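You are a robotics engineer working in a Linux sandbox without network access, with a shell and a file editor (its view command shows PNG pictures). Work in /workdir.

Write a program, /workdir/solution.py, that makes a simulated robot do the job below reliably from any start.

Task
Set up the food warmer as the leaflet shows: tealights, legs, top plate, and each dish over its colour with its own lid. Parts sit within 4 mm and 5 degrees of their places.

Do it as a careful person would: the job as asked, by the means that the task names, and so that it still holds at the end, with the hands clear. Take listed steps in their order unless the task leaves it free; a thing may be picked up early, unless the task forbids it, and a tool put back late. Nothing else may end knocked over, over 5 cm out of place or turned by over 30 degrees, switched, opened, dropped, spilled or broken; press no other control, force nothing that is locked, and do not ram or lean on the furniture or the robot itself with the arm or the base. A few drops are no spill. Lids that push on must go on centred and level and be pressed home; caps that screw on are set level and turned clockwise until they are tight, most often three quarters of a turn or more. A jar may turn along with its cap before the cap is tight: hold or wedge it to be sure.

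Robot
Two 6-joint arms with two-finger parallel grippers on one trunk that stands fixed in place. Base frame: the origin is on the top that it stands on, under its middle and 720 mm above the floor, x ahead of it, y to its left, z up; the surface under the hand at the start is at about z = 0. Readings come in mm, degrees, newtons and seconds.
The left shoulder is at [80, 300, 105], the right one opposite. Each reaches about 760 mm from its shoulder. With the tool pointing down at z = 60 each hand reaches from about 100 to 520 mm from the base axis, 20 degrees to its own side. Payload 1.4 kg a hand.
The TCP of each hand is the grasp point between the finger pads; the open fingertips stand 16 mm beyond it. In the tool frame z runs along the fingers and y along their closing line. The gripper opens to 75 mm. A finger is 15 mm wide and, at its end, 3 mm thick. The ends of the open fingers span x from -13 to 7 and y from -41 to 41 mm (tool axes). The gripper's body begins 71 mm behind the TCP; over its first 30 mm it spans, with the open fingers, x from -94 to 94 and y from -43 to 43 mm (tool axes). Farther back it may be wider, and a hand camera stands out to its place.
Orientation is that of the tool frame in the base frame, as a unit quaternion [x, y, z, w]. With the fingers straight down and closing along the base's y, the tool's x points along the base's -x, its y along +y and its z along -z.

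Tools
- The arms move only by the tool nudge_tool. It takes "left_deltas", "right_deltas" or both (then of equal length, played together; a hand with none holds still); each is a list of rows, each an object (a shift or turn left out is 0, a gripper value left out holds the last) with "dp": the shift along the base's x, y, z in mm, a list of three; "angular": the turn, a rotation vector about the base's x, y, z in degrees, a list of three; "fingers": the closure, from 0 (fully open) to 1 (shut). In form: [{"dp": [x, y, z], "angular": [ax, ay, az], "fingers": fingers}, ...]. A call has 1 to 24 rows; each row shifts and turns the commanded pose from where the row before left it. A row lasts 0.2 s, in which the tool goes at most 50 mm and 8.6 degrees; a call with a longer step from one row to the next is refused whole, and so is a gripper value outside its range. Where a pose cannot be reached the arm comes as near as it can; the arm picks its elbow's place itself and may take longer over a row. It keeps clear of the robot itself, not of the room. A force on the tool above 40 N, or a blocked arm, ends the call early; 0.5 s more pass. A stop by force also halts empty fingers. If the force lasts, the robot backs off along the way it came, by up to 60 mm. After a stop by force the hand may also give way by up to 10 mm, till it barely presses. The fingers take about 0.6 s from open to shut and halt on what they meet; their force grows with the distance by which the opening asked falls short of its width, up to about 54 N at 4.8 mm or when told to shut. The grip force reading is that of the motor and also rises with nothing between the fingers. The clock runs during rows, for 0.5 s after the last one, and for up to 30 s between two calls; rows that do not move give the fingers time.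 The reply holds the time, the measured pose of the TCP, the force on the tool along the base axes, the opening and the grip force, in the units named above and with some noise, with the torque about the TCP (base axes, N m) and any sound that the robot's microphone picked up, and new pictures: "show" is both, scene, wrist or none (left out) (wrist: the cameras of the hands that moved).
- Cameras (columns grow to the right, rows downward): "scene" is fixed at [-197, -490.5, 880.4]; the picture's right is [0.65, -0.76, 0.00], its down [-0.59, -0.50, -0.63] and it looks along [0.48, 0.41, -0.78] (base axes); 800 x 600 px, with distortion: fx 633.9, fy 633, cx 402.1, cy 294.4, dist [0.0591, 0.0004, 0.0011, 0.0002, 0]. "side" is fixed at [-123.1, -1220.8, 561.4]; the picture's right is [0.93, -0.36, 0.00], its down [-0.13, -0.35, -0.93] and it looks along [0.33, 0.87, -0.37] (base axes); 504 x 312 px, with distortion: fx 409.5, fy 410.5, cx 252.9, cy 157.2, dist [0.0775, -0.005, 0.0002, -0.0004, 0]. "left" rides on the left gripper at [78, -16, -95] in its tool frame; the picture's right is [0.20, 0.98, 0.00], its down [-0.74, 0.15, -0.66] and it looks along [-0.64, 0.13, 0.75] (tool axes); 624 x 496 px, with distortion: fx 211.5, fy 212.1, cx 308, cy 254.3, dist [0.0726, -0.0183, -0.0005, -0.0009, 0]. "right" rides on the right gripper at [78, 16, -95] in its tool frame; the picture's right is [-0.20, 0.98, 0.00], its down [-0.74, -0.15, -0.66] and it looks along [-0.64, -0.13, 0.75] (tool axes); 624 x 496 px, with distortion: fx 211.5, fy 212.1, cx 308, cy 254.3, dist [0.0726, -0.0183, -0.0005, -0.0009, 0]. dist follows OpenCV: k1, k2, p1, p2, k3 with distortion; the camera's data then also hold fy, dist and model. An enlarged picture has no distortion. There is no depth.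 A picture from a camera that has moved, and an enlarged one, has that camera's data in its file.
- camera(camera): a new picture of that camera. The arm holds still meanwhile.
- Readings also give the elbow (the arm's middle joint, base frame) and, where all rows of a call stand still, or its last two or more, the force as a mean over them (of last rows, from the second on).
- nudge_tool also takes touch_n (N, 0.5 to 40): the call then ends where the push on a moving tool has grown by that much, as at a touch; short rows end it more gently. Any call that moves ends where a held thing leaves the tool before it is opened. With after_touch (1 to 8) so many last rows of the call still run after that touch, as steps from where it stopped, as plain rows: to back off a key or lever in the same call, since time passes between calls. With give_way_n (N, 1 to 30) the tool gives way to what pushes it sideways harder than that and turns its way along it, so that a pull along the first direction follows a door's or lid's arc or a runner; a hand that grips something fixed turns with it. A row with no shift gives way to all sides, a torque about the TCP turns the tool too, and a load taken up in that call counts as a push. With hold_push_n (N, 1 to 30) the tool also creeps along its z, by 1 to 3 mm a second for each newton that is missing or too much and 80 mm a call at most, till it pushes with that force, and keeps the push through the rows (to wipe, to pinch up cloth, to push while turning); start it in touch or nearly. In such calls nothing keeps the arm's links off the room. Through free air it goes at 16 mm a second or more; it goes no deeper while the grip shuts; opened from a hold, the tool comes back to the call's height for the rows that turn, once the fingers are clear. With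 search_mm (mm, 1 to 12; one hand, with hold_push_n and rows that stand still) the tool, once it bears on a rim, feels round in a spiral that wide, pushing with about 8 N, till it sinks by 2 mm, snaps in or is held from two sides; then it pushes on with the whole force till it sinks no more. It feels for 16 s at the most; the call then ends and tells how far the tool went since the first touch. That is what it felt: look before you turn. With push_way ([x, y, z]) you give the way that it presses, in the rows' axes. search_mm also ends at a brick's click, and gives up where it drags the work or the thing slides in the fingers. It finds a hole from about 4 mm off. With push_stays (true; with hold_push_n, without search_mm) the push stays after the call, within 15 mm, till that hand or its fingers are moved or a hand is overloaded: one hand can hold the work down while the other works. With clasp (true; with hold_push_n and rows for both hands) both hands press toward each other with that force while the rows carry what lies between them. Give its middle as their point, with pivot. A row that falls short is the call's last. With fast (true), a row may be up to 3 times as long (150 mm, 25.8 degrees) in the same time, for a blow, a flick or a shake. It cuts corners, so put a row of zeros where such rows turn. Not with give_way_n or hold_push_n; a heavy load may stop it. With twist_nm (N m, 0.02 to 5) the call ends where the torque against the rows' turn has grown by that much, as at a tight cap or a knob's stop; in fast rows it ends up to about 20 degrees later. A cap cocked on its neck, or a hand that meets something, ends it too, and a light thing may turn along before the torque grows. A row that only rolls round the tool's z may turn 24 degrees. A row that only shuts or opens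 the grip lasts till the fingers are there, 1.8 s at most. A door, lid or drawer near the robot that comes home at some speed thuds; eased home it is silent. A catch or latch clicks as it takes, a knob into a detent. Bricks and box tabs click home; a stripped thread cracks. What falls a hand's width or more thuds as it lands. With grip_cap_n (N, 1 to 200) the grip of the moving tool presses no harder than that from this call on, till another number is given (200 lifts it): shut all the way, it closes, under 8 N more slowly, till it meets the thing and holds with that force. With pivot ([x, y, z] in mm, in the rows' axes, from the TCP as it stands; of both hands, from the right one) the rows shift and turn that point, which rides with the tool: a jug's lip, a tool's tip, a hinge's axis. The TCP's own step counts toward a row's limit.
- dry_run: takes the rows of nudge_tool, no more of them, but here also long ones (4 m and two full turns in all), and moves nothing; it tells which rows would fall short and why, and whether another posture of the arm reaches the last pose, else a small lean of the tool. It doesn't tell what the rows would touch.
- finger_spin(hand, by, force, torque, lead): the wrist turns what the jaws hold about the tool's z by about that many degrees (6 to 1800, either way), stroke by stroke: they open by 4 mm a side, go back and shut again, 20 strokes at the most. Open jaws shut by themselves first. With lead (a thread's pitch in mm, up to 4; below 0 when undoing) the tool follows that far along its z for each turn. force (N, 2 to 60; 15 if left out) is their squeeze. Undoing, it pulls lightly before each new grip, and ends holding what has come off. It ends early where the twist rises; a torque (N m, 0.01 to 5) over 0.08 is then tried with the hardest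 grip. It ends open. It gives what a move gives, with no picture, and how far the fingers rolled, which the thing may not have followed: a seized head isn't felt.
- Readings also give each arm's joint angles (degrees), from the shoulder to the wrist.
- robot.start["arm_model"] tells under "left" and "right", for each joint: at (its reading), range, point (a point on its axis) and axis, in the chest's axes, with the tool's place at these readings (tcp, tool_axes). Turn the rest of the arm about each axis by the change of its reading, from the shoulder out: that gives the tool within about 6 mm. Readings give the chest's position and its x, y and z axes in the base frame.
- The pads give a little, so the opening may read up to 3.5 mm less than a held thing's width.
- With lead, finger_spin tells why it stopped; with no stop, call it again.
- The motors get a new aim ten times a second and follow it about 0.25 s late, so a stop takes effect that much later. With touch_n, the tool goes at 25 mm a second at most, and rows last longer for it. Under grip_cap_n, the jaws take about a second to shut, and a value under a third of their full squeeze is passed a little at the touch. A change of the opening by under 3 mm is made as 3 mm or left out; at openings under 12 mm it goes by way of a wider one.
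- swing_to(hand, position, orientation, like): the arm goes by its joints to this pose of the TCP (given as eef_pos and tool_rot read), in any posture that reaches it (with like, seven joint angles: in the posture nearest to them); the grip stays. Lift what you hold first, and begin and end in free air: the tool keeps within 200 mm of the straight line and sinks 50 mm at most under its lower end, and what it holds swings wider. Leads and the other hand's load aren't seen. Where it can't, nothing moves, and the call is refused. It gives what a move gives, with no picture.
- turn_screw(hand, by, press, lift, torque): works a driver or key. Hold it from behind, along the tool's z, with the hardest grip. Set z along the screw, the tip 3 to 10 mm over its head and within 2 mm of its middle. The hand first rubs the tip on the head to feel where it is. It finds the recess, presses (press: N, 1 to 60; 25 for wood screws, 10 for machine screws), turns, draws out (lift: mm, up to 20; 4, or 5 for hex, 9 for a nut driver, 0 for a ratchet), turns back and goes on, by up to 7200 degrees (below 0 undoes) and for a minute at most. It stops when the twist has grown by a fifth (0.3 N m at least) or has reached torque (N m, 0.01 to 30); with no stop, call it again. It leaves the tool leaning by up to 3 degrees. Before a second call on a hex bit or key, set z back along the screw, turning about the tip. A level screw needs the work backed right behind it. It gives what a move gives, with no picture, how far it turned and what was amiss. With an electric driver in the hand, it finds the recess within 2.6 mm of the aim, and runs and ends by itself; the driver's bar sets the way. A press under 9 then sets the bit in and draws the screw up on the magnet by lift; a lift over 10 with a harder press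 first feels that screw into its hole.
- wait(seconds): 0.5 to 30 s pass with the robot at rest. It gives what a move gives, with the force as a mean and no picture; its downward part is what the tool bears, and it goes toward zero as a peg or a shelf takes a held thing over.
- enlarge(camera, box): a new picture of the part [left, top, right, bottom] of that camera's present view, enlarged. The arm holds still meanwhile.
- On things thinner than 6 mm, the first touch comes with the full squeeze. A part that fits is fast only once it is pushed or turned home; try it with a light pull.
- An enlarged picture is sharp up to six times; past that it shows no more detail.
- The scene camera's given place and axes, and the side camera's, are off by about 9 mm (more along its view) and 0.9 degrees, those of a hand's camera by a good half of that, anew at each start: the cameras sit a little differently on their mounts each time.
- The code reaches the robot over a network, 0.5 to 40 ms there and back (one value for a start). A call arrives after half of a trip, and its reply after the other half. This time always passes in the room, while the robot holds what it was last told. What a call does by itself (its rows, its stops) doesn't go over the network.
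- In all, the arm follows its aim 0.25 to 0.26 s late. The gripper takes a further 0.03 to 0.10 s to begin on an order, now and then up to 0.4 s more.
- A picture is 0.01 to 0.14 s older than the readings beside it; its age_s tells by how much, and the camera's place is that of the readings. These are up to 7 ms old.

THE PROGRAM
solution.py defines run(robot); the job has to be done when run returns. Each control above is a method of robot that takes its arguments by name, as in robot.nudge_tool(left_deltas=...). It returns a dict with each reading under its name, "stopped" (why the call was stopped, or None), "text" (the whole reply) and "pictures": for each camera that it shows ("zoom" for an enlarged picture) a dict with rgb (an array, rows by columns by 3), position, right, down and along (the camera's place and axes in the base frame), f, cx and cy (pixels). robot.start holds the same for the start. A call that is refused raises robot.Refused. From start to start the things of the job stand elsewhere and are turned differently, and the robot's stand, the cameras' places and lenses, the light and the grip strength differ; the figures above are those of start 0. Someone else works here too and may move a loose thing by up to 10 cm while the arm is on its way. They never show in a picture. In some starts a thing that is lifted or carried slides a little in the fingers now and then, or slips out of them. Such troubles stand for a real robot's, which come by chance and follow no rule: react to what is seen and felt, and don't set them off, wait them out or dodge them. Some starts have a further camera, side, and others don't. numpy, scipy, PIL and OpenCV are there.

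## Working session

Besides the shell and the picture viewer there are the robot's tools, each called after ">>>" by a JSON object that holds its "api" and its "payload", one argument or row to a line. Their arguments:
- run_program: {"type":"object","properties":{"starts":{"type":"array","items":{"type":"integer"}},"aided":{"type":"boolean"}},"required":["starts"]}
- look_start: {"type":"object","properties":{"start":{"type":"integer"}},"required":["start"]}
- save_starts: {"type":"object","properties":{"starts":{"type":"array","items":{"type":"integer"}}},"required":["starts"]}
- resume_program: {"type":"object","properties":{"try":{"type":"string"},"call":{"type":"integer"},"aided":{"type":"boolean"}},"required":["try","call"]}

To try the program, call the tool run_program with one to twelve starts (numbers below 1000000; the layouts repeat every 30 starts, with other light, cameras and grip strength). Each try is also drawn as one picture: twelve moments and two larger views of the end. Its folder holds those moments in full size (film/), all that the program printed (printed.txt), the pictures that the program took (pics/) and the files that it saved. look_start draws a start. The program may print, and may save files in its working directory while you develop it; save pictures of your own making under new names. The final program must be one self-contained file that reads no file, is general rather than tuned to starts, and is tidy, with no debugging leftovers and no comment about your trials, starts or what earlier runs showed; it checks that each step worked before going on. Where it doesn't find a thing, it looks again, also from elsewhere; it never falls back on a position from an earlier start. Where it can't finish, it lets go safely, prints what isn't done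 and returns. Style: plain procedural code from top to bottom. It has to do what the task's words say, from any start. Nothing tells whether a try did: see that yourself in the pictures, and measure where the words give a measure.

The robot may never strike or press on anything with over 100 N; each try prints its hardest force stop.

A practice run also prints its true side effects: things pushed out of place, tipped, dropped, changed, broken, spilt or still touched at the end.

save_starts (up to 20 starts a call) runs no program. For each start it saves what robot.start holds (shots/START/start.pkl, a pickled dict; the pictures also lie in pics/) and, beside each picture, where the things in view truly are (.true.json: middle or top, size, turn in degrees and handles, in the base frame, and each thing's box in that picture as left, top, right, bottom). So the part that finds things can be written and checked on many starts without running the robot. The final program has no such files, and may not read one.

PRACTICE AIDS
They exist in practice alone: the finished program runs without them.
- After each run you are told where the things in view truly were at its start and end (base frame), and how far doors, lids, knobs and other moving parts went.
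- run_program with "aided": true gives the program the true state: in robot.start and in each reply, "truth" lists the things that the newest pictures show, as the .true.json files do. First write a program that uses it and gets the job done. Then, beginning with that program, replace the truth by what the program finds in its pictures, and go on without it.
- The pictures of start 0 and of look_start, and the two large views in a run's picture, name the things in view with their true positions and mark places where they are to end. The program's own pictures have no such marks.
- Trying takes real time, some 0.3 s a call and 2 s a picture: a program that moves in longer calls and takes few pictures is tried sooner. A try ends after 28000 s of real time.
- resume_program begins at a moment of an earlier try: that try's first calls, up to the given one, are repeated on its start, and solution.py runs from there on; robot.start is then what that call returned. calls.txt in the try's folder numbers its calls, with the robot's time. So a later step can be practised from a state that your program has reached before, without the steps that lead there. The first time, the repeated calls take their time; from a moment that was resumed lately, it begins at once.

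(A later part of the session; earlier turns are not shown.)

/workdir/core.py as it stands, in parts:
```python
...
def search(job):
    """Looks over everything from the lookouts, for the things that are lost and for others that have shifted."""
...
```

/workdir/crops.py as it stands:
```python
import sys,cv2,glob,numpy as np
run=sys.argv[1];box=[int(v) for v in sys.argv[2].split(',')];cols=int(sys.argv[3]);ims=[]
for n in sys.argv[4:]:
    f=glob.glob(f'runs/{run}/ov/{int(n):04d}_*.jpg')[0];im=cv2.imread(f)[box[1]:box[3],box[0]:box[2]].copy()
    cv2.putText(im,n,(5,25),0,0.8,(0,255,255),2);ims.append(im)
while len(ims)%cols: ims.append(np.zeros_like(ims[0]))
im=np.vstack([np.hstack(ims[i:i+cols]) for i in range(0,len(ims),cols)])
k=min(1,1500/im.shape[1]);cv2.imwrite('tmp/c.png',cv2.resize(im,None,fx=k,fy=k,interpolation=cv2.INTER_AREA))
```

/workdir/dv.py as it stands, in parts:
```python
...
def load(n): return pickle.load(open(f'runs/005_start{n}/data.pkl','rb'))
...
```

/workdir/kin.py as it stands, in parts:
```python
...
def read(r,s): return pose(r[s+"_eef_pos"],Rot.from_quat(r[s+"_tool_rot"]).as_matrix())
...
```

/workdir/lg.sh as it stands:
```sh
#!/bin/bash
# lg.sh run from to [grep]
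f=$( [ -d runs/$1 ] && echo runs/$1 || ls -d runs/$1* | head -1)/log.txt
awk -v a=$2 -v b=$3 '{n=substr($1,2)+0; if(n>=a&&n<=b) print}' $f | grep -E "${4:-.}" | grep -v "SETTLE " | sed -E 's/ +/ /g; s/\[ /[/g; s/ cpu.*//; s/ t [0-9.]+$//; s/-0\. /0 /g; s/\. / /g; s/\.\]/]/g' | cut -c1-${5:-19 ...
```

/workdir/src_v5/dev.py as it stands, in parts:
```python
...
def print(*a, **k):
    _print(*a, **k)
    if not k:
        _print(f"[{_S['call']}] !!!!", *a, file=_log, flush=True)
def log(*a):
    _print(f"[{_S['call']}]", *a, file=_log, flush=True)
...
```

View /workdir/tmp/c.png

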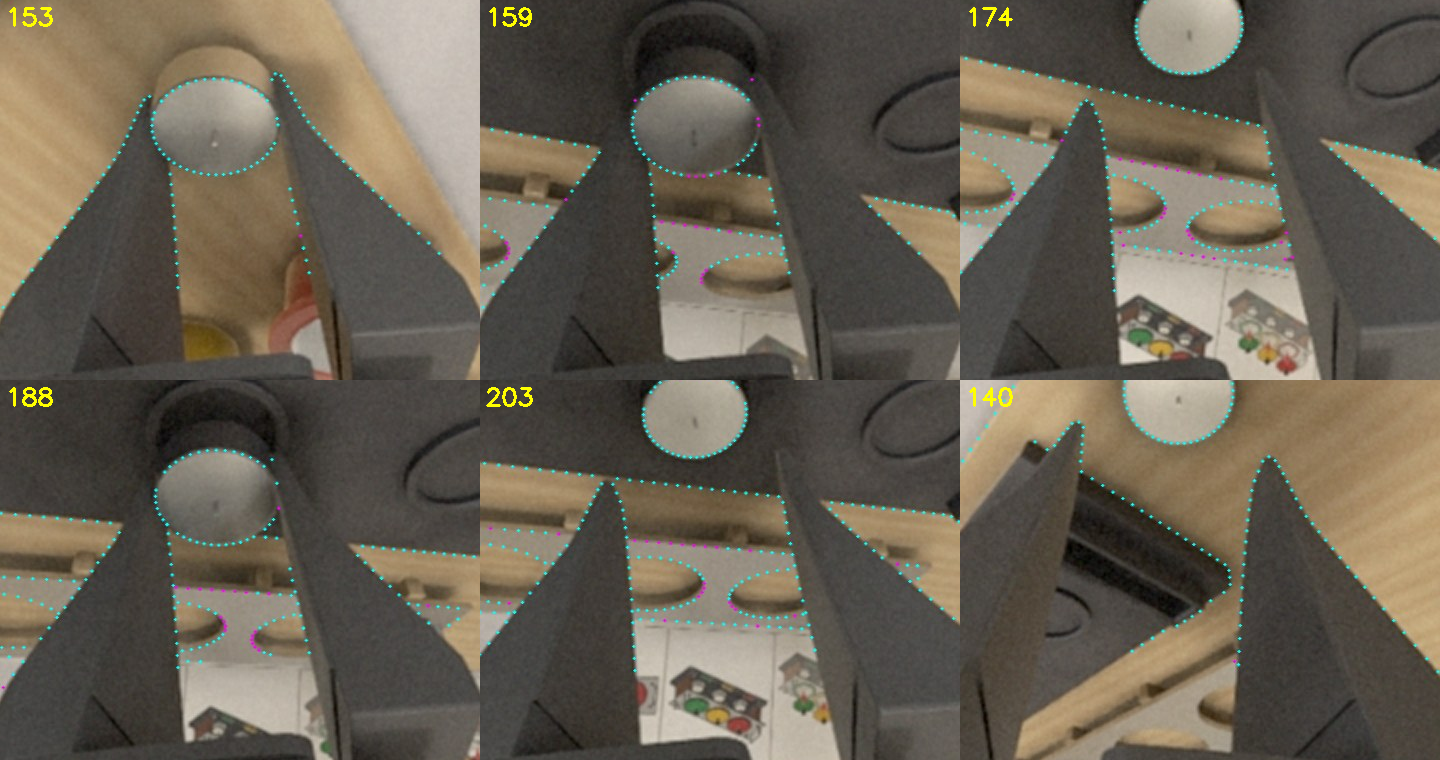

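```bash
cd /workdir && sed -n 1,250p src/2_vision.py
```

```text
# ---------------------------------------------------------------------------------------------------- pictures

def tones(rgb):
    """Brightness and two colour balances, on a scale on which exposure and colour cast only add a constant."""
    logs = np.log(np.asarray(rgb, np.float32) + 12)
    return logs @ np.array([[0.2, 1.2, 0.0], [0.2, -1.2, 1.2], [0.2, 0.0, -1.2]], np.float32)


TONES = tones([colour for colour, _ in PAINTS.values()])
SPREADS = np.array([spread for _, spread in PAINTS.values()])
SHADOW = 0.3


def camera_of(picture):
    axes = np.array([picture["right"], picture["down"], picture["along"]]).T
    return pose(picture["position"], Rotation.from_matrix(axes).as_matrix())


def lens_of(picture):
    K = np.array([[picture["f"], 0, picture["cx"]], [0, picture.get("fy", picture["f"]), picture["cy"]], [0, 0, 1]])
    return K, np.array(picture.get("dist", np.zeros(5)), float)


def project(lens, points):
    """Pixels of points in the camera's frame; those far outside the view become -1000."""
    K, (k1, k2, p1, p2, _) = lens
    z = np.maximum(points[..., 2], 1e-3)
    x, y = points[..., 0] / z, points[..., 1] / z
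    rr = x * x + y * y
    radial = 1 + k1 * rr + k2 * rr * rr
    u = K[0, 0] * (x * radial + 2 * p1 * x * y + p2 * (rr + 2 * x * x)) + K[0, 2]
    v = K[1, 1] * (y * radial + p1 * (rr + 2 * y * y) + 2 * p2 * x * y) + K[1, 2]
    return np.where((rr < 3.2)[..., None], np.stack([u, v], axis=-1), -1000.0)


def rays_of(lens, pixels):
    flat = cv2.undistortPoints(np.asarray(pixels, float).reshape(-1, 1, 2), *lens).reshape(-1, 2)
    return np.c_[flat, np.ones(len(flat))]


def sample(image, pixels):
    pixels = pixels.astype(np.float32)
    return cv2.remap(image, pixels[..., 0], pixels[..., 1], cv2.INTER_LINEAR)


def likeness(view, paint, shadow=0):
    """How much each pixel looks like the paint of that number, from 0 to 1. It may be darker by the shadow."""
    off = view["tones"] - view["cast"] - TONES[paint]
    off[..., 0] -= np.clip(off[..., 0], -shadow, 0)
    return (1 / (1 + (np.sum((off / SPREADS[paint]) ** 2, axis=-1) / 3) ** 3)).astype(np.float32)


def colour_cast(views):
    """What a camera adds to all tones, judged by the board's wood, the commonest colour of its sort."""
    off = np.vstack([view["tones"][:240:4, ::4].reshape(-1, 3) for view in views]) - TONES[PAINT_ID["wood"]]
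    middle = np.zeros(3)
    for width in (2.0, 1.5, 1.0, 1.0, 1.0):
        middle = np.median(off[norm((off - middle) / (0.3, 0.1, 0.14), axis=1) < width], axis=0)
    return middle


def trace(scene, rays):
    """For each ray the depth, the index in the scene and the paint of the first face that it meets."""
    depth = np.full(len(rays), 1e5)
    owner = np.full(len(rays), -1)
    paint = np.full(len(rays), PAINT_ID["table"])
    unit = rays / norm(rays, axis=1, keepdims=True)
    for index, (shape, T) in enumerate(scene):
        near = np.flatnonzero(norm(np.cross(unit, apply(T, shape["middle"])), axis=1) < shape["radius"])
        corners = apply(T, shape["points"])[shape["faces"]]
        front = np.flatnonzero(np.linalg.det(corners) < -1e-3)
        if len(near) and len(front):
            weights = rays[near].astype(np.float32) @ inv(corners[front]).astype(np.float32).transpose(2, 1, 0)
            closeness = np.where(weights.min(axis=0) >= -1e-9, weights.sum(axis=0), 0)
            reach = 1 / np.maximum(closeness.max(axis=1), 1e-6)
            first = reach < depth[near]
            depth[near[first]], owner[near[first]] = reach[first], index
            paint[near[first]] = shape["paints"][front[closeness.argmax(axis=1)[first]]]
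    return depth, owner, paint


def outline(shape, T, focal, spacing=6):
    """Points along the silhouette and the paint borders of a shape at T, their directions and their weights."""
    sight, size = inv(T)[:3, 3] - shape["points"][shape["faces"]].mean(axis=1), norm(shape["normals"], axis=1)
    slant = np.sum(shape["normals"] * sight, axis=1) / size / norm(sight, axis=1)
    facing = slant > 0
    wall = np.abs(shape["normals"][:, 2]) < 0.1 * size
    mirroring = np.isin(shape["paints"], GLOSSY) & (size > 600) & (slant < np.where(wall, 0.5, 0.22))
    sure = facing & ~np.isin(shape["paints"], UNSURE) & ~mirroring
    a, b = shape["beside"].T
    border = (a == b) | (facing[a] != facing[b]) | (shape["paints"][a] != shape["paints"][b])
    ends = shape["points"][shape["edges"][border & (sure[a] | sure[b])]]
    start, along = ends[:, 0], ends[:, 1] - ends[:, 0]
    length = norm(along, axis=1)
    shares = length * focal / np.maximum(norm(apply(T, start + along / 2), axis=1), 60) / spacing
    counts = np.minimum(np.ceil(shares), 120).astype(int)
    edge = np.repeat(np.arange(len(ends)), counts)
    fraction = (np.arange(len(edge)) - np.repeat(np.cumsum(counts) - counts, counts) + 0.5) / counts[edge]
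    return (start[edge] + along[edge] * fraction[:, None], along[edge] / length[edge, None],
            np.minimum(shares / counts, 1)[edge])


def expected_edges(view, scene, count):
    """The edges of the scene's first so many shapes that should show, with the paints on their two sides."""
    height, width = view["rgb"].shape[:2]
    table = []
    for index, (shape, T) in enumerate(scene[:count]):
        local, direction, weight = outline(shape, T, view["lens"][0][0, 0])
        table.append(np.c_[np.full(len(local), index), weight, apply(T, local), apply(T, local + 0.2 * direction)])
    table = np.vstack(table)
    pixels = project(view["lens"], table[:, 2:5])
    tangents = project(view["lens"], table[:, 5:8]) - pixels
    inside = np.all((pixels > 6) & (pixels < (width - 7, height - 7)), axis=1) & (norm(tangents, axis=1) > 1e-6)
    if not inside.any():
        return None
    table, pixels, tangents = table[inside], pixels[inside], tangents[inside]
    index, depth = table[:, 0].astype(int), table[:, 4]
    normals = tangents[:, ::-1] * (1, -1) / norm(tangents, axis=1, keepdims=True)
    probes = pixels + np.array([-3.0, -0.6, 0.6, 3.0])[:, None, None] * normals
    reach, owner, paint = (a.reshape(4, -1) for a in trace(scene, rays_of(view["lens"], probes)))
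    own = (owner[1:3] == index) & (np.abs(reach[1:3] - depth) < 4 + 0.03 * depth)
    clean = own.any(axis=0) & (reach[1:3].min(axis=0) > 0.97 * depth - 4)
    clean &= (paint[0] == paint[1]) & (paint[2] == paint[3]) & ~(paint == PAINT_ID["unknown"]).any(axis=0)
    clean &= norm(TONES[paint[1]] - TONES[paint[2]], axis=1) > 0.15
    flip = ~own[0] | np.isin(paint[1], UNSURE)
    edges = {"index": index, "weight": table[:, 1], "points": table[:, 2:5], "pixels": pixels,
             "normals": np.where(flip[:, None], -normals, normals),
             "inner": np.where(flip, paint[2], paint[1]), "outer": np.where(flip, paint[1], paint[2])}
    return {key: value[clean] for key, value in edges.items()} if clean.any() else None


def match_edges(view, edges, reach):
    """How far along its normal (pixels, up to its reach) the picture shows each expected edge, and how clearly."""
    widest = np.ceil(reach.max()) + 3
    steps = np.arange(-widest, widest + 0.1, 0.5)
    normals = edges["normals"][:, None]
    line = edges["pixels"][:, None] + steps[:, None] * normals
    colours = sum(sample(view["rgb"], line + side * normals[..., ::-1] * (1, -1)) for side in (-1.2, 0, 1.2)) / 3
    tone = tones(colours) - view["cast"]
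    change = tone[:, 8:] - tone[:, :-8]
    contrast = norm(change, axis=2) / 0.5 * (edges["inner"] == PAINT_ID["finger"])[:, None]
    for shade in (0, SHADOW):
        expected = TONES[edges["outer"]] - TONES[edges["inner"]]
        expected[edges["inner"] == PAINT_ID["wax"], 0] += shade
        size = norm(expected, axis=1, keepdims=True)
        along = np.einsum("nsc,nc->ns", change, expected / size)
        across = norm(change - along[..., None] * (expected / size)[:, None], axis=2)
        contrast = np.maximum(contrast, (along - 0.4 * across) / np.maximum(size, 0.2))
    off_tone = tone[:, :-8] - TONES[edges["inner"]][:, None]
    off_tone[..., 0] -= np.clip(off_tone[..., 0], -SHADOW, 0)
    off_tone = norm(off_tone / SPREADS[edges["inner"]][:, None], axis=2)
    score = contrast / (1 + (off_tone / 3) ** 4)
    peak = (score[:, 1:-1] >= score[:, :-2]) & (score[:, 1:-1] >= score[:, 2:])
    peak &= np.abs(steps[5:-5]) <= reach[:, None] + 0.5
    nearness = np.exp(-0.5 * (steps[5:-5] / (reach[:, None] + 1)) ** 2)
    best = np.argmax(np.where(peak, np.minimum(score[:, 1:-1], 0.8) * nearness, -1), axis=1)
    rows = np.arange(len(best))
    window = colours[rows[:, None], best[:, None] + np.arange(11)]
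    jump = window[:, -2:].mean(axis=1) - window[:, :2].mean(axis=1)
    slope = np.einsum("nsc,nc->ns", np.diff(window, axis=1), jump)
    slope = np.maximum(slope - 0.25 * slope.max(axis=1, keepdims=True), 0) + 1e-9
    offset = steps[best + 5] + slope @ (np.arange(10) - 4.5) * 0.5 / slope.sum(axis=1)
    return offset, np.clip((score[rows, best + 1] - 0.15) / 0.3, 0, 1) * peak[rows, best]


def edge_rates(view, edges, camera, pivots):
    """Pixels that each edge moves along its normal for each mm and degree of a step about its pivot."""
    moves = [project(view["lens"], edges["points"] + 0.01 * axis) - edges["pixels"] for axis in np.eye(3)]
    rates = np.sum(np.array(moves) * edges["normals"], axis=2).T / 0.01 @ camera[:3, :3].T
    return np.c_[rates, np.radians(np.cross(apply(camera, edges["points"]) - pivots, rates))]


def fit(views, doubt, things, reaches):
    """Fits the hands' poses in the views and the things' poses to the pictures.

    doubt is the covariance of the views' poses, and each thing has its own. Returns the poses of the views and
    then the things, their covariance, and for each thing how much of its outline should show and which share of
    that does.
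    """
    first = [view.get("expected", view["tool"]) for view in views] + [thing["T"] for thing in things]
    poses = [view["tool"] for view in views] + first[len(views):]
    prior = block_diag(doubt, *[thing["doubt"] for thing in things])
    prior_weight = information = inv(prior)
    shown, support = np.zeros(len(things)), np.zeros(len(things))
    for widest in reaches:
        found = []
        for v, view in enumerate(views):
            camera = poses[v] @ view["mount"]
            scene = [(thing["shape"], inv(camera) @ T) for thing, T in zip(things, poses[len(views):])]
            edges = expected_edges(view, scene + view["in_front"], len(things))
            if edges is not None:
                rates = np.zeros((len(edges["index"]), len(poses), 6))
                column = len(views) + edges["index"]
                rates[:, v] = -edge_rates(view, edges, camera, poses[v][:3, 3])
                rates[np.arange(len(column)), column] = edge_rates(view, edges, camera, np.array(poses)[column, :3, 3])
                rates = rates.reshape(len(column), -1)
                reach = np.minimum(widest, 2 + 2.5 * np.sqrt(np.sum(rates @ prior * rates, axis=1)))
                found.append((rates, *match_edges(view, edges, reach), reach, edges["weight"], edges["index"]))
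        if not found:
            break
        rates, offset, clarity, reach, weight, index = (np.concatenate(column) for column in zip(*found))
        pull = prior_weight @ np.concatenate([gap(a, b) for a, b in zip(first, poses)])
        step = np.zeros(len(prior))
        for shrink in 0.9 * 0.75 ** np.arange(6):
            scale = np.maximum(reach * shrink, 0.9)
            trust = weight * clarity / (1 + ((offset - rates @ step) / scale) ** 2) ** 2 / np.minimum(scale, 2) ** 2
            information = prior_weight + rates.T @ (rates * trust[:, None])
            step = np.linalg.solve(information, pull + rates.T @ (trust * offset))
        poses = [shifted(T, part) for T, part in zip(poses, step.reshape(-1, 6))]
        matched = (clarity > 0.3) & (np.abs(offset - rates @ step) < 1.3)
        shown = np.bincount(index, weight, len(things))
        support = np.bincount(index, weight * matched, len(things)) / np.maximum(shown, 1e-6)
    return poses, inv(information), shown, support


# ---------------------------------------------------------------------------------------------------- finding things

CELL = 3.0
GROUND = np.stack(np.meshgrid(np.arange(0, 720, CELL), np.arange(-690, 690, CELL), indexing="ij"), axis=-1)

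# How far a pose may be off: x, y, z in mm, then the turns about x, y, z in degrees.
FIXED = (0.01,) * 6
SETTLED = (0.3, 0.3, 0.05, 0.02, 0.02, 0.1)
NEAR = (1.5, 1.5, 0.05, 0.02, 0.02, 1)
ROUGH = (8, 8, 0.05, 0.02, 0.02, 5)
ANYWHERE = (40, 40, 0.05, 0.02, 0.02, 10)
RELEASED = (1, 1, 0.7, 1.5, 1.5, 1.5)
ASKEW = (3, 3, 2.5, 3, 3, 3)
TUMBLED = (8, 8, 8, 10, 10, 10)
# The same for a thing between the fingers, about the grasp point and in the tool's axes.
GRIPPED = (1, 1, 0.7, 1.5, 1.5, 1.5)
SUNK = (1.5, 1, 2, 1.5, 2.5, 1.5)
SLID = (3, 1, 3, 2.5, 5, 3)
SWUNG = (7, 1.5, 7, 5, 15, 6)
# And for the plate that hangs by one handle, about that handle and in the plate's axes.
HANGING = (5, 2, 3, 7, 4, 4)


def doubt_for(kind, slack):
    """A round thing's turn doesn't show, and a long thing is seldom far off in angle."""
    scale = (1, 1, 1, 1, 1, 0.001) if kind in ROUND else (1, 1, 1, 0.4, 1, 0.4) if kind in FLOORS else 1
    return np.diag(np.maximum(np.multiply(slack, scale), 0.01) ** 2)


def doubt_in_hand(tool, T, slack):
    """The doubt about the pose T of a thing that may have shifted and swung between the fingers."""
    rates = block_diag(tool[:3, :3], tool[:3, :3])
    rates[:3, 3:] = np.radians(np.cross(tool[:3, :3].T, T[:3, 3] - tool[:3, 3])).T
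    return rates * np.square(slack) @ rates.T
```

```bash
cd /workdir && cat > t34.py <<'EOF'
import re, sys, glob, numpy as np
np.set_printoptions(precision=1, suppress=True, linewidth=200)
rows=[]
for pre in sys.argv[1:]:
  for d in sorted(glob.glob(f"runs/{pre}*")):
    try: L=open(d+"/log.txt").read().split("\n")
    except: continue
    out=[]
    seat=None; lg=None
    for i,l in enumerate(L):
        m=re.search(r"PUT_DOWN (tealight \d) seat \[(.*?)\]",l)
        if m: seat=np.array(m[2].split(),float); name=m[1]; continue
        if "PUT_DOWN" in l: seat=None
        m=re.search(r"LET_GO (tealight \d) \[(.*?)\] yaw (\S+) tilt (\S+) (\w+) at \[(.*?)\] lean (\S+)",l)
        if m and seat is not None:
            p=np.array(m[2].split(),float); yaw=np.radians(float(m[3])); hand=np.array(m[6].split(),float)
            off=(p-seat)[:2]@[np.cos(yaw),np.sin(yaw)]
            lg=(off,p[2]-seat[2],hand[2]-seat[2],m[5][0])
        m=re.search(r"seated\? (tealight \d) (\w+) \[(.*?)\]",l)
        if m and lg:
            e=np.array(m[3].split(),float)
            t=next((x for x in L[i-1:i-4:-1] if "look tealight" in x),"")
            est=re.search(r"\[([^\]]*?)\] yaw",t[6:]); tt=re.search(r"TRUE \[(.*?)\] foot (\S+) .* tilt (\S+)",t)
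            out.append(f"{lg[3]} off {lg[0]:.1f} z {lg[1]:.1f} hand {lg[2]:.1f} -> h {float(est[1].split()[2])-seat[2]:.1f} {'ok' if m[2]=='True' else 'NO'}"+(f" t{tt[3]}" if tt else ""))
            lg=None
    print(d[5:], " | ".join(out[:5]))
EOF
python3 t34.py 020 021 022 023 024 025
```

```text
020_start16 r off 1.3 z 4.0 hand 23.1 -> h 0.4 ok t0 | r off 2.2 z 4.0 hand 22.2 -> h 4.0 NO t7 | r off -1.4 z 5.0 hand 26.0 -> h 0.7 ok t0 | l off -0.5 z 4.1 hand 23.6 -> h 0.4 ok t0
020_start17 r off 1.3 z 2.7 hand 23.8 -> h 0.3 ok t0 | r off -1.0 z 4.1 hand 24.0 -> h 0.5 ok t0 | l off -0.1 z 4.8 hand 24.5 -> h 0.6 ok t0
020_start18 r off 1.2 z 2.2 hand 23.9 -> h 0.3 ok t0 | r off 0.2 z 3.2 hand 25.1 -> h 0.2 ok t0 | l off -0.3 z 4.5 hand 24.7 -> h 0.5 ok t0
020_start19 r off 2.1 z 5.3 hand 23.5 -> h 0.6 ok t0 | r off 0.3 z 4.5 hand 23.4 -> h 0.6 ok t0 | l off 0.8 z 4.8 hand 23.8 -> h 0.6 ok t0
020_start20 r off 0.4 z 3.2 hand 24.3 -> h 0.5 ok t0 | r off -0.6 z 3.3 hand 27.4 -> h 0.5 ok t0 | l off -1.0 z 6.7 hand 26.8 -> h 0.2 ok t6
020_start21 r off 0.5 z 4.2 hand 23.6 -> h 0.3 ok t0 | r off -0.2 z 2.7 hand 25.8 -> h 0.4 ok t0 | l off -0.6 z 5.1 hand 25.6 -> h 0.5 ok t0
020_start22 r off 0.5 z 3.7 hand 23.4 -> h 0.5 ok t0 | r off 0.2 z 2.7 hand 23.4 -> h 0.6 ok t0 | l off -0.8 z 7.1 hand 27.0 -> h 0.4 ok t5
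020_start23 r off 0.5 z 4.6 hand 23.6 -> h 0.3 ok t0 | r off -0.7 z 3.4 hand 24.7 -> h 0.3 ok t0 | l off -0.1 z 4.3 hand 24.4 -> h 0.4 ok t0
020_start24 r off 1.2 z 3.6 hand 23.7 -> h 0.3 ok t0 | r off 0.2 z 3.2 hand 23.3 -> h 0.2 ok t0 | l off -0.3 z 6.4 hand 27.4 -> h 0.4 ok t0
020_start25 r off 1.2 z 2.2 hand 23.6 -> h 0.3 ok t0 | r off -0.3 z 3.8 hand 26.3 -> h 0.4 ok t0 | l off 0.3 z 4.8 hand 24.4 -> h 0.3 ok t0
020_start26 r off 1.2 z 3.5 hand 22.8 -> h 0.2 ok t0 | r off 1.0 z 1.9 hand 23.0 -> h 0.2 ok t0 | l off 0.2 z 6.7 hand 26.6 -> h 0.2 ok t0
020_start27 r off 0.4 z 4.6 hand 23.8 -> h 0.5 ok t0 | r off 0.9 z 2.3 hand 23.8 -> h 0.6 ok t0 | l off -0.8 z 7.1 hand 27.5 -> h 0.4 ok t5
022_start30 r off 1.2 z 2.4 hand 23.9 -> h 0.3 ok t0 | r off 1.2 z 3.3 hand 24.3 -> h 0.4 ok t0 | l off 2.1 z 5.4 hand 24.0 -> h 3.8 NO t5 | r off -0.5 z 4.4 hand 24.3 -> h 0.5 ok t0
022_start31 r off 1.0 z 3.7 hand 23.3 -> h 0.3 ok t0 | r off 0.5 z 5.2 hand 23.0 -> h 3.6 NO t6 | r off -1.2 z 5.2 hand 27.7 -> h 0.6 ok t0 | l off 0.3 z 4.5 hand 23.2 -> h 0.4 ok t0
022_start32 r off 0.5 z 3.3 hand 23.3 -> h 0.3 ok t0 | r off 0.3 z 2.7 hand 23.9 -> h 0.4 ok t0 | l off 0.2 z 4.8 hand 24.0 -> h 0.3 ok t0
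022_start33 r off 0.6 z 4.3 hand 23.2 -> h 0.3 ok t0 | r off 1.5 z 4.0 hand 22.7 -> h 0.4 ok t0 | l off -0.6 z 5.0 hand 23.7 -> h 0.6 ok t0
022_start34 r off 0.7 z 4.3 hand 23.9 -> h 0.2 ok t0 | r off 1.2 z 3.1 hand 23.1 -> h 0.2 ok t0 | l off 0.0 z 5.3 hand 26.6 -> h 0.7 ok t0
022_start35 r off 1.3 z 4.4 hand 22.9 -> h 0.4 ok t0 | r off 0.3 z 4.3 hand 23.6 -> h 0.4 ok t0 | l off 0.7 z 4.5 hand 23.8 -> h 0.8 ok t0
022_start36 r off 0.2 z 4.2 hand 23.7 -> h 0.6 ok t0 | r off 0.0 z 2.4 hand 23.4 -> h 0.7 ok t0 | l off -0.7 z 7.0 hand 26.7 -> h 0.5 ok t5
022_start37 r off 1.3 z 4.8 hand 22.3 -> h 2.6 NO t5 | r off 2.6 z 4.5 hand 26.3 -> h 4.2 NO t8 | r off 0.1 z 4.3 hand 25.2 -> h 0.6 ok t0 | r off 0.7 z 2.2 hand 23.4 -> h 0.5 ok t0 | l off 0.2 z 3.8 hand 24.4 -> h 0.4 ok t0
022_start38 r off 0.7 z 4.7 hand 23.5 -> h 0.3 ok t0 | r off -0.1 z 2.9 hand 24.0 -> h 0.3 ok t0 | l off -0.1 z 4.7 hand 25.4 -> h 0.5 ok t0
022_start39 r off 0.8 z 4.4 hand 23.5 -> h 0.2 ok t0 | r off -0.1 z 4.1 hand 23.4 -> h 0.3 ok t0 | l off 0.0 z 4.1 hand 24.5 -> h 0.4 ok t0
022_start41 r off 1.2 z 4.4 hand 22.9 -> h 0.3 ok t0 | r off 0.4 z 4.4 hand 22.6 -> h 0.3 ok t0 | l off -1.0 z 7.3 hand 27.3 -> h 0.3 ok t6
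022_start42 
023_start17 r off 0.5 z 2.8 hand 25.0 -> h 0.3 ok t0 | r off -0.7 z 5.6 hand 23.4 -> h 0.4 ok t0 | l off -1.3 z 5.5 hand 26.3 -> h 0.6 ok t0
023_start26 r off 0.8 z 3.3 hand 23.0 -> h 0.2 ok t0 | r off 0.4 z 3.0 hand 22.8 -> h 0.2 ok t0 | l off 0.9 z 4.8 hand 22.9 -> h 0.5 ok t0
023_start31 r off 1.6 z 4.2 hand 23.1 -> h 0.5 ok t0 | r off 1.0 z 2.6 hand 23.7 -> h 0.5 ok t0 | l off -1.2 z 6.5 hand 27.9 -> h 0.2 ok t6
023_start37 r off 0.2 z 4.4 hand 22.8 -> h 0.4 ok t0 | r off -1.6 z 5.8 hand 27.4 -> h 0.3 ok t0 | l off 0.2 z 4.6 hand 23.9 -> h 0.5 ok t0
023_start39 r off 0.7 z 4.4 hand 23.2 -> h 0.2 ok t0 | r off -0.4 z 3.7 hand 23.6 -> h 0.5 ok t0 | l off -1.1 z 7.2 hand 27.2 -> h 0.3 ok t0
023_start42 r off 0.8 z 5.0 hand 23.2 -> h 0.2 ok t0 | r off -0.2 z 2.9 hand 24.2 -> h 0.6 ok t0 | l off -0.2 z 4.3 hand 24.7 -> h 0.3 ok t0
024_start31 r off 1.1 z 2.4 hand 23.7 -> h 0.3 ok t0 | r off -0.5 z 5.8 hand 26.6 -> h 0.2 ok t0 | l off 0.1 z 5.4 hand 25.6 -> h 0.5 ok t0
024_start43 r off 2.7 z 4.8 hand 23.2 -> h 0.7 ok t0 | r off -0.7 z 5.0 hand 24.1 -> h 0.3 ok t0 | l off -1.9 z 8.0 hand 27.8 -> h 0.3 ok t0
024_start44 r off 1.6 z 3.5 hand 23.3 -> h 0.4 ok t0 | r off 0.9 z 3.7 hand 22.7 -> h 0.4 ok t0 | l off 0.3 z 6.2 hand 28.5 -> h 0.3 ok t0
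024_start45 r off 0.9 z 3.5 hand 23.7 -> h 0.3 ok t0 | r off 1.3 z 4.2 hand 23.4 -> h 0.5 ok t0 | l off -0.3 z 4.7 hand 23.3 -> h 0.5 ok t0
024_start46 r off 1.6 z 5.1 hand 23.6 -> h 0.4 ok t4 | r off 0.4 z 3.6 hand 23.3 -> h 0.5 ok t0 | l off -0.7 z 7.0 hand 27.0 -> h 0.5 ok t4
024_start47 r off 0.7 z 3.0 hand 24.3 -> h 0.3 ok t0 | r off -0.5 z 3.7 hand 24.9 -> h 0.5 ok t0 | l off -1.6 z 7.4 hand 27.5 -> h 0.3 ok t6
024_start48 r off 0.7 z 5.3 hand 24.0 -> h 0.6 ok t0 | r off -0.0 z 4.4 hand 24.0 -> h 0.6 ok t0 | l off 2.8 z 4.9 hand 23.6 -> h 3.9 NO t7 | l off 3.1 z 4.8 hand 28.6 -> h 4.8 NO t10 | l off -1.6 z 4.7 hand 25.0 -> h 0.4 ok t0
024_start49 r off 1.0 z 3.0 hand 23.2 -> h 0.3 ok t0 | r off 0.0 z 2.9 hand 23.5 -> h 0.6 ok t0 | l off 0.3 z 4.3 hand 23.1 -> h 0.4 ok t0
024_start50 r off 0.6 z 2.7 hand 23.5 -> h 0.3 ok t0 | r off -0.2 z 3.6 hand 24.7 -> h 0.5 ok t0 | l off -0.1 z 4.9 hand 24.4 -> h 0.5 ok t0
024_start51 r off 1.4 z 4.6 hand 23.7 -> h 0.5 ok t0 | r off -0.6 z 4.9 hand 25.3 -> h 0.7 ok t0 | l off 0.6 z 5.2 hand 23.8 -> h 0.4 ok t0
024_start52 r off 0.7 z 3.1 hand 23.9 -> h 0.3 ok t0 | r off 0.0 z 3.3 hand 23.9 -> h 0.4 ok t0 | l off -0.4 z 4.2 hand 23.9 -> h 0.6 ok t0
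024_start53 r off 2.7 z 5.1 hand 23.7 -> h 0.6 ok t0 | r off 1.1 z 4.3 hand 23.9 -> h 0.6 ok t0 | l off 0.5 z 4.5 hand 25.8 -> h 0.6 ok t0
025_start44 r off 0.9 z 3.8 hand 23.3 -> h 0.3 ok t0 | r off 0.4 z 3.7 hand 22.9 -> h 0.4 ok t0 | l off -0.3 z 3.9 hand 24.6 -> h 0.4 ok t0
025_start52 r off -0.9 z 4.6 hand 28.9 -> h 0.4 ok t0 | r off 0.0 z 3.7 hand 23.2 -> h 0.5 ok t0 | l off -1.7 z 7.6 hand 28.6 -> h 0.3 ok t5
025_start54 r off 0.8 z 4.1 hand 23.1 -> h 0.4 ok t0 | r off -0.1 z 4.1 hand 23.7 -> h 0.4 ok t0 | l off 0.3 z 4.8 hand 25.3 -> h 0.3 ok t0
025_start55 r off 1.4 z 2.7 hand 23.0 -> h 0.2 ok t0 | r off 0.9 z 4.1 hand 23.2 -> h 0.3 ok t0 | l off -0.2 z 5.2 hand 23.5 -> h 0.4 ok t0
025_start56 r off 0.4 z 3.1 hand 24.0 -> h 0.3 ok t0 | r off -0.2 z 3.9 hand 23.3 -> h 0.3 ok t0 | l off -1.2 z 7.8 hand 28.1 -> h 0.1 ok t7
025_start57 r off 1.0 z 3.2 hand 24.0 -> h 0.5 ok t0 | r off 0.6 z 3.1 hand 25.0 -> h 0.5 ok t0 | l off -0.4 z 5.9 hand 28.3 -> h 0.5 ok t0
025_start58 r off 0.7 z 3.5 hand 23.7 -> h 0.2 ok t0 | r off 0.4 z 4.3 hand 23.4 -> h 0.3 ok t0 | l off -1.5 z 7.6 hand 27.6 -> h 0.3 ok t0
025_start59 r off 1.0 z 2.8 hand 24.9 -> h 0.3 ok t0 | r off -1.2 z 5.6 hand 26.5 -> h 0.2 ok t0 | l off -1.5 z 7.3 hand 27.3 -> h 0.2 ok t6
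025_start60 r off 1.7 z 4.3 hand 23.4 -> h 0.5 ok t0 | r off -0.4 z 3.8 hand 23.3 -> h 0.4 ok t0 | l off 2.9 z 4.8 hand 24.0 -> h 4.7 NO t6 | r off -1.4 z 5.5 hand 27.7 -> h 0.6 ok t0
025_start61 r off 0.4 z 5.4 hand 23.6 -> h 0.4 ok t0 | r off 2.2 z 5.0 hand 23.7 -> h 0.6 ok t0 | l off -0.1 z 4.7 hand 24.2 -> h 0.5 ok t0
025_start62 r off 1.5 z 3.9 hand 23.7 -> h 0.2 ok t0 | r off -1.4 z 4.9 hand 26.3 -> h 0.5 ok t0 | l off -0.6 z 6.9 hand 27.1 -> h 0.4 ok t0
025_start63 r off 1.4 z 4.1 hand 23.1 -> h 0.5 ok t0 | r off 2.9 z 4.9 hand 23.0 -> h 4.7 NO t7 | r off -0.6 z 5.0 hand 26.5 -> h 4.1 NO t6 | r off -0.9 z 5.1 hand 27.1 -> h 4.2 NO t7 | r off 1.3 z 4.4 hand 25.7 -> h 4.7 NO t8
```

```bash
cd /workdir && cat fin.py && python3 fin.py 025 && grep -n "PUT_DOWN tealight 3" runs/025_start56/log.txt && ls runs/025_start56
```

```text
"""Final errors from the last truth of aided runs."""
import pickle,glob,sys,numpy as np,collections
E=collections.defaultdict(list)
for d in sorted(sum([glob.glob('runs/'+p+'*') for p in sys.argv[1:]],[])):
    fs=sorted(glob.glob(d+'/states/*truth.pk'))
    if not fs or 'is set up' not in open(d+'/printed.txt').read(): print(d,'NOT DONE');continue
    ts=pickle.load(open(fs[-1],'rb'));seen={}
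    for x in ts:
        for a in (x.get('things') if isinstance(x,dict) else x) or []: seen[a['name'],round(a['centre'][1]/50)]=a
    b=next(a for a in seen.values() if a['name']=='warmer base')['centre'];out=[]
    for (n,_),a in seen.items():
        k={'warmer leg':(66,(158,-158)),'top plate':(117,(0,)),'tealight':(30,(98,0,-98))}.get(n) or ((119,(98,0,-98)) if n.endswith('lid') else (86,(98,0,-98)) if n.endswith('dish') else None)
        if not k: continue
        e=min(np.hypot(a['centre'][0]-b[0],a['centre'][1]-b[1]-y) for y in k[1]);E[n.split()[-1]].append(e)
        if e>2.9 or abs(a['centre'][2]-k[0])>1 or a['tilt']>1: out.append(f"{n} {e:.1f} z{a['centre'][2]} t{a['tilt']}")
    if out or b[:2]!=[241,-190]: print(d,b,out)
for k,v in E.items(): print(k,len(v),np.percentile(v,[50,90,97,100]).round(1))
runs/025_start52 NOT DONE
runs/025_start55 [241.0, -190.0, 21.0] ['red dish 3.2 z86.0 t0']
runs/025_start57 [241.0, -190.0, 21.0] ['red dish 3.2 z86.0 t0', 'yellow dish 3.2 z86.0 t0', 'green dish 3.0 z86.0 t0', 'green dish lid 3.2 z119.0 t0']
runs/025_start63 NOT DONE
leg 20 [0. 1. 1. 1.]
plate 10 [1.  1.  1.3 1.4]
tealight 30 [0.  1.  1.1 1.4]
dish 30 [2.  3.  3.2 3.2]
lid 30 [1.4 2.2 2.4 3.2]
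61:[38] PUT_DOWN tealight 3 spot [180.5  26.4   8. ] yaw 90.0 tilt 0.0
152:[99] PUT_DOWN tealight 3 seat [ 228.1 -292.6   22. ] yaw -0.5 tilt 0.0
calls.txt
film
film.png
log.txt
ov
pics
printed.txt
raw.pkl
solution.py
states
```

```bash
cd /workdir && grep -n "LET_GO tealight\|look tealight.*TRUE\|seated? tealight" runs/025_start56/log.txt | tail -22 | cut -c1-210; python3 - <<'EOF'
import pickle,glob
for d in ("025_start56","025_start59","024_start47"):
    fs=sorted(glob.glob(f'/workdir/runs/{d}/states/*truth.pk'))
    ts=pickle.load(open(fs[-1],'rb'))
    s=set()
    for x in ts:
        for a in (x.get('things') if isinstance(x,dict) else x) or []:
            if a['name']=='tealight': s.add((tuple(a['centre']),a['tilt'],tuple(a['foot_top_z'])))
    print(d,s)
EOF
```

```text
214:[136]    look tealight 2 [462.8 108.3  25.3] yaw -90.5 tilt 1.9 change [-0.   1.8 -0.6  1.5  0.6 -0.1] TRUE [473.0, 113.0] foot 26.0 yaw -90.0 tilt 0 cpu 0.1
220:[139]    look tealight 2 [181.5  26.2  36.7] yaw -66.0 tilt 0.9 change [-0.2 -0.4 -0.6 -1.1 -0.4 -0.2] TRUE [192.0, 30.0] foot 35.0 yaw -65.0 tilt 1 cpu 0.1
226:[141]    look tealight 2 [180.6  25.7  27.3] yaw -66.1 tilt 0.8 change [ 0.   0.  -0.3 -0.1 -0.  -0. ] TRUE [191.0, 30.0] foot 26.0 yaw -65.0 tilt 2 cpu 0.1
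238:[150] LET_GO tealight 2 [180.2  25.7   8.6] yaw -66.1 tilt 0.2 left at [180.8  24.1  31.4] lean 1 roll 0
243:[153]    look tealight 2 [180.8  26.1   8.1] yaw -66.1 tilt 0.2 change [ 0.6  0.4  0.1 -0.2 -0.1 -0. ] TRUE [191.0, 30.0] foot 8.0 yaw -65.0 tilt 0 cpu 0.1
253:[160]    look tealight 2 [181.2  26.1   8. ] yaw -66.1 tilt 0.0 change [ 0.4 -0.  -0.  -0.   0.   0. ] TRUE [191.0, 30.0] foot 8.0 yaw -65.0 tilt 0 cpu 0.1
266:[167]    look tealight 2 [181.   25.5  23. ] yaw 71.8 tilt 0.4 change [ 0.1  0.9 -0.2  0.7  0.3 -0. ] TRUE [192.0, 29.0] foot 23.0 yaw -65.0 tilt 1 cpu 0.1
272:[169]    look tealight 2 [ 230.8 -192.    43.5] yaw 17.5 tilt 12.6 change [-1.4  1.   1.1 -0.1 -2.  -0.1] TRUE [240.0, -188.0] foot 40.0 yaw -119.0 tilt 11 cpu 0.1
279:[171]    look tealight 2 [ 232.2 -194.3   37.8] yaw 17.5 tilt 11.8 change [ 0.2 -0.3  0.3  0.  -0.6 -0.1] TRUE [241.0, -191.0] foot 34.0 yaw -119.0 tilt 10 cpu 0.1
297:[186] LET_GO tealight 2 [ 228.8 -194.1   25.8] yaw 17.6 tilt 12.3 right at [ 224.4 -195.9   45.2] lean 10 roll -15
303:[189]    look tealight 2 [ 228.4 -194.5   22.2] yaw 17.6 tilt 1.1 change [-0.3 -0.1  0.3  0.2 -1.1 -0. ] TRUE [241.0, -190.0] foot 22.0 yaw -119.0 tilt 0 cpu 0.2
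304:[189]    seated? tealight 2 True [ 0.3 -0.   0. ]
314:[195]    look tealight 1 [362.9 320.7   8. ] yaw -0.0 tilt 0.0 change [ 0.3  0.6 -0.  -0.  -0.  -0. ] TRUE [371.0, 325.0] foot 8.0 yaw -90.0 tilt 0 cpu 0.1
328:[203]    look tealight 1 [364.6 320.9  24.8] yaw 89.7 tilt 0.5 change [ 1.5 -0.  -0.5 -0.3 -0.1 -0.1] TRUE [373.0, 325.0] foot 25.0 yaw -90.0 tilt 0 cpu 0.1
335:[206]    look tealight 1 [232.1 -97.   38.6] yaw -66.8 tilt 11.4 change [ 0.   1.3 -4.5 -0.1 -0.2 -0.2] TRUE [243.0, -90.0] foot 35.0 yaw 114.0 tilt 10 cpu 0.2
342:[208]    look tealight 1 [230.8 -99.9  38. ] yaw -66.6 tilt 11.4 change [ 0.1 -0.2  0.  -0.3 -0.  -0. ] TRUE [242.0, -93.0] foot 35.0 yaw 114.0 tilt 10 cpu 0.2
361:[224] LET_GO tealight 1 [228.8 -95.3  29.7] yaw -66.2 tilt 11.4 left at [227. -91.  50.] lean 10 roll 1
367:[227]    look tealight 1 [229.8 -96.9  22. ] yaw -66.5 tilt 1.9 change [0.6 0.  0.  1.6 1.  0. ] TRUE [240.0, -91.0] foot 22.0 yaw 115.0 tilt 7 cpu 0.2
368:[227]    seated? tealight 1 True [ 0.5 -0.   0. ]
1205:[696]    seated? tealight 1 True [0.5 0.  0. ]
1206:[696]    seated? tealight 2 True [0.3 0.  0. ]
1207:[696]    seated? tealight 3 True [0.2 0.  0. ]
025_start56 {((241.0, -190.0, 30.0), 0, (22.0, 38.0)), ((241.0, -288.0, 30.0), 0, (22.0, 38.0)), ((241.0, -91.0, 30.0), 0, (22.0, 38.0))}
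025_start59 {((241.0, -288.0, 30.0), 0, (22.0, 38.0)), ((240.0, -92.0, 30.0), 0, (22.0, 38.0)), ((240.0, -190.0, 30.0), 0, (22.0, 38.0))}
024_start47 {((241.0, -190.0, 30.0), 0, (22.0, 38.0)), ((241.0, -288.0, 30.0), 0, (22.0, 38.0)), ((241.0, -91.0, 30.0), 0, (22.0, 38.0))}
```

```bash
cd /workdir && ./lg.sh 025_start56 204 228 '.' 200; python3 crops.py 025_start56 400,280,880,660 3 206 208 227
```

```text
[204] .l n24 cmd [5.3 -247.7 28.9 4.7 -3.8 -87.2] got [6.4 -247.6 32.3 5.5 -5.1 -87 ] at [376 78.7 76.8] F [0.2 0.5 0.8] op 37.1 g 11.7
[205] .l n19 cmd [-136.8 -184.7 -9.9 0.8 -5.3 -68.2] got [-137.1 -183.7 -10.9 1.2 -5.6 -68.4] at [238.9 -105 65.9] F [-2.2 4 -1.1] op 37.1 g 12.4
[206] locate cam change [0.7 0.1 -2.8 0.7 -0.4 0 ] board:53/1.00 base:157/1.00 plate:106/0.76
[206] refit tealight 1 slack 0.7/1.1 support 0.98 change [-0.3 -0.1 0 -1.1 -0.2 -0.1]
[206] look base [228.4 -195 7.9] yaw -0.5 tilt 0.0 change [-0.2 -0.7 0 0 0 -0.1] TRUE [241.0, -190.0] foot 8.0 yaw -90.0 tilt 0
[206] look tealight 1 [232.1 -97 38.6] yaw -66.8 tilt 11.4 change [0 1.3 -4.5 -0.1 -0.2 -0.2] TRUE [243.0, -90.0] foot 35.0 yaw 114.0 tilt 10
[207] .l n2 cmd [-1.3 -3.4 -1.6 0.2 0.5 0.3] got [-1.2 -2.8 -0.8 0.1 0.5 0.1] at [237.7 -107.8 65.1] F [-0.3 2.4 -1.4] op 37.1 g 12.4
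[207] settled [-0.1 -0.6 -0.8 0.2 -0.1 0.1]
[208] locate cam change [-0.1 0.3 -0.6 0.1 -0.1 0 ] board:53/1.00 base:159/1.00 plate:106/0.79
[208] refit tealight 1 slack 0.7/1.1 support 0.98 change [0.3 -0.5 0.3 -0.4 0 0 ]
[208] look base [228.4 -194.9 8 ] yaw -0.5 tilt 0.0 change [0 0.1 0 0 0 0 ] TRUE [241.0, -190.0] foot 8.0 yaw -90.0 tilt 0
[208] look tealight 1 [230.8 -99.9 38 ] yaw -66.6 tilt 11.4 change [0.1 -0.2 0 -0.3 0 0 ] TRUE [242.0, -93.0] foot 35.0 yaw 114.0 tilt 10
[209] .l n2 cmd [-0.2 -0.4 -4.8 0.5 0 0.2] got [0 -1.2 -5 0.4 0.2 0.4] at [237.7 -109 60.1] F [-1.3 3.1 -0.8] op 37.1 g 12.1
[210] .l n2 cmd [-0.2 0.8 0 0 0 0 ] got [0.4 0 -0.3 -0.2 0 0 ] at [238.1 -109 59.8] F [1.3 -0.4 -0.5] op 37.1 g 12.2
[211] .l n2 cmd [-0.6 0.9 0 0 0 0 ] got [-0.9 2.2 -2.6 0.5 0.1 0 ] at [237.2 -106.8 57.2] F [1.4 -0.5 0.2] op 37.1 g 12.1
[212] .l n2 cmd [0.4 -1.5 3 0 0 0 ] got [0 -1.6 4.2 -0.2 0 0.1] at [237.2 -108.4 61.4] F [0.9 1.2 -1.3] op 37.1 g 12.5
[212] settled [0.3 0.2 -1.2 -0.1 -0.2 -0.3]
[213] .l n2 cmd [0.2 0.1 -2 0 0 0 ] got [-0.2 -0.5 -0.6 -0.2 0 0 ] at [237 -108.9 60.8] F [-0.7 2 -0.3] op 37.1 g 12.6
[214] .l n2 cmd [0.3 0.5 -2 0 0 0 ] got [1.1 -1 -0.2 -0.2 -0.1 -0.1] at [238.1 -109.9 60.6] F [-0.2 0 1.6] op 37.1 g 12.5
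[215] .l n2 cmd [-0.4 1.2 -2 0 0 0 ] got [-1.1 2.2 -5 0.4 0.2 0.1] at [237 -107.7 55.6] F [0.7 -0.6 -0.6] op 37.1 g 12.3
[216] .l n2 cmd [0.3 -0.4 -2 0 0 0 ] got [-0.5 -0.4 -2.3 0 0 0 ] at [236.5 -108.1 53.3] F [-0.3 -1.2 -0.5] op 37.1 g 12.8
[217] .l n2 cmd [-0.2 1.9 0 0 0 0 ] got [-0.1 1.6 -1.1 0.2 0.1 -0.1] at [236.4 -106.5 52.2] F [1.1 -1.4 -0.3] op 37.1 g 12.5
[218] .l n2 cmd [-0.5 1.7 0.7 0 0 0 ] got [-0.2 0.2 0.2 -0.4 -0.2 0 ] at [236.2 -106.3 52.4] F [0.9 -1.8 0.4] op 37.1 g 12.3
[219] .l n2 cmd [-0.5 1.8 0.6 0 0 0 ] got [0.1 0.4 0.2 -0.2 -0.1 0 ] at [236.3 -105.9 52.6] F [0.8 -2.1 0.1] op 37.1 g 12.4
[220] .l n2 cmd [-0.6 1.7 0.5 0 0 0 ] got [0.1 0.6 0.2 -0.2 -0.1 0 ] at [236.4 -105.3 52.8] F [0.7 -3.1 0 ] op 37.1 g 12.1
[221] .l n2 cmd [-0.8 1.6 0.4 0 0 0 ] got [0.2 0.7 1.8 -0.3 -0.2 0.1] at [236.6 -104.6 54.6] F [1.5 -3.7 -0.8] op 37.1 g 12.1
[222] .l n2 cmd [-1.1 1.5 -0.8 0 0 0 ] got [-0.4 0.1 0.1 -0.2 -0.1 0 ] at [236.2 -104.5 54.7] F [1.5 -2.1 -0.1] op 37.1 g 12.5
[223] .l n2 cmd [-0.9 1.6 -0.8 0 0 0 ] got [-0.7 0.3 0.2 -0.5 -0.2 -0.1] at [235.5 -104.2 54.9] F [1.9 -3.1 -0.5] op 37.1 g 12.2
[224] .l n4 cmd [2.9 -6.6 0 0 0 0 ] got [0.2 1 1.9 1.2 0.5 0 ] at [235.7 -103.2 56.8] F [-0.4 2.9 -0.1] op 37.1 g 12.1
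[224] LET_GO tealight 1 [228.8 -95.3 29.7] yaw -66.2 tilt 11.4 left at [227 -91 50] lean 10 roll 1
[225] .l n3 cmd [0 0 0 0 0 0] got [0.1 -0.2 -0.7 0.2 0 0 ] at [235.8 -103.4 56.1] F [-0.4 -0.6 0.3] op 51.8 g 0.2
[226] .l n9 cmd [-0.1 -1.3 46.9 -0.3 -0.2 -0.1] got [0.6 -0.7 45.7 -0.2 -0.1 -0.1] at [236.4 -104.1 101.8] F [0.8 1.9 -0.6] op 51.8 g 0.0
[227] locate cam change [-0.4 -0.4 -0.5 0.1 -0.1 0 ] board:68/1.00 base:155/1.00 plate:114/0.73 greenlid:6/0.66 tealight2:6/1.00
[227] refit tealight 1 slack 0.7/1.0 support 1.00 change [0.6 0 0 1.6 1 0 ]
[227] look base [228.5 -194.8 8 ] yaw -0.5 tilt 0.0 change [0.1 0.1 0 0 0 0 ] TRUE [241.0, -190.0] foot 8.0 yaw -90.0 tilt 0
[227] look tealight 1 [229.8 -96.9 22 ] yaw -66.5 tilt 1.9 change [0.6 0 0 1.6 1 0 ] TRUE [240.0, -91.0] foot 22.0 yaw 115.0 tilt 7
[227] seated? tealight 1 True [0.5 0 0 ]
[227] INSTALLED tealight 1
[227] MOVE_ON leg 2
[227] PICK leg 2 left at [432.3 210 58 ] lean 0 roll -77
[228] .l n3 cmd [0 0 0 0 0 0] got [0 -0.2 0 -0.1 -0.1 0.1] at [236.4 -104.3 101.8] F [0.4 -0.3 -0.6] op 32.0 g 0.1
```

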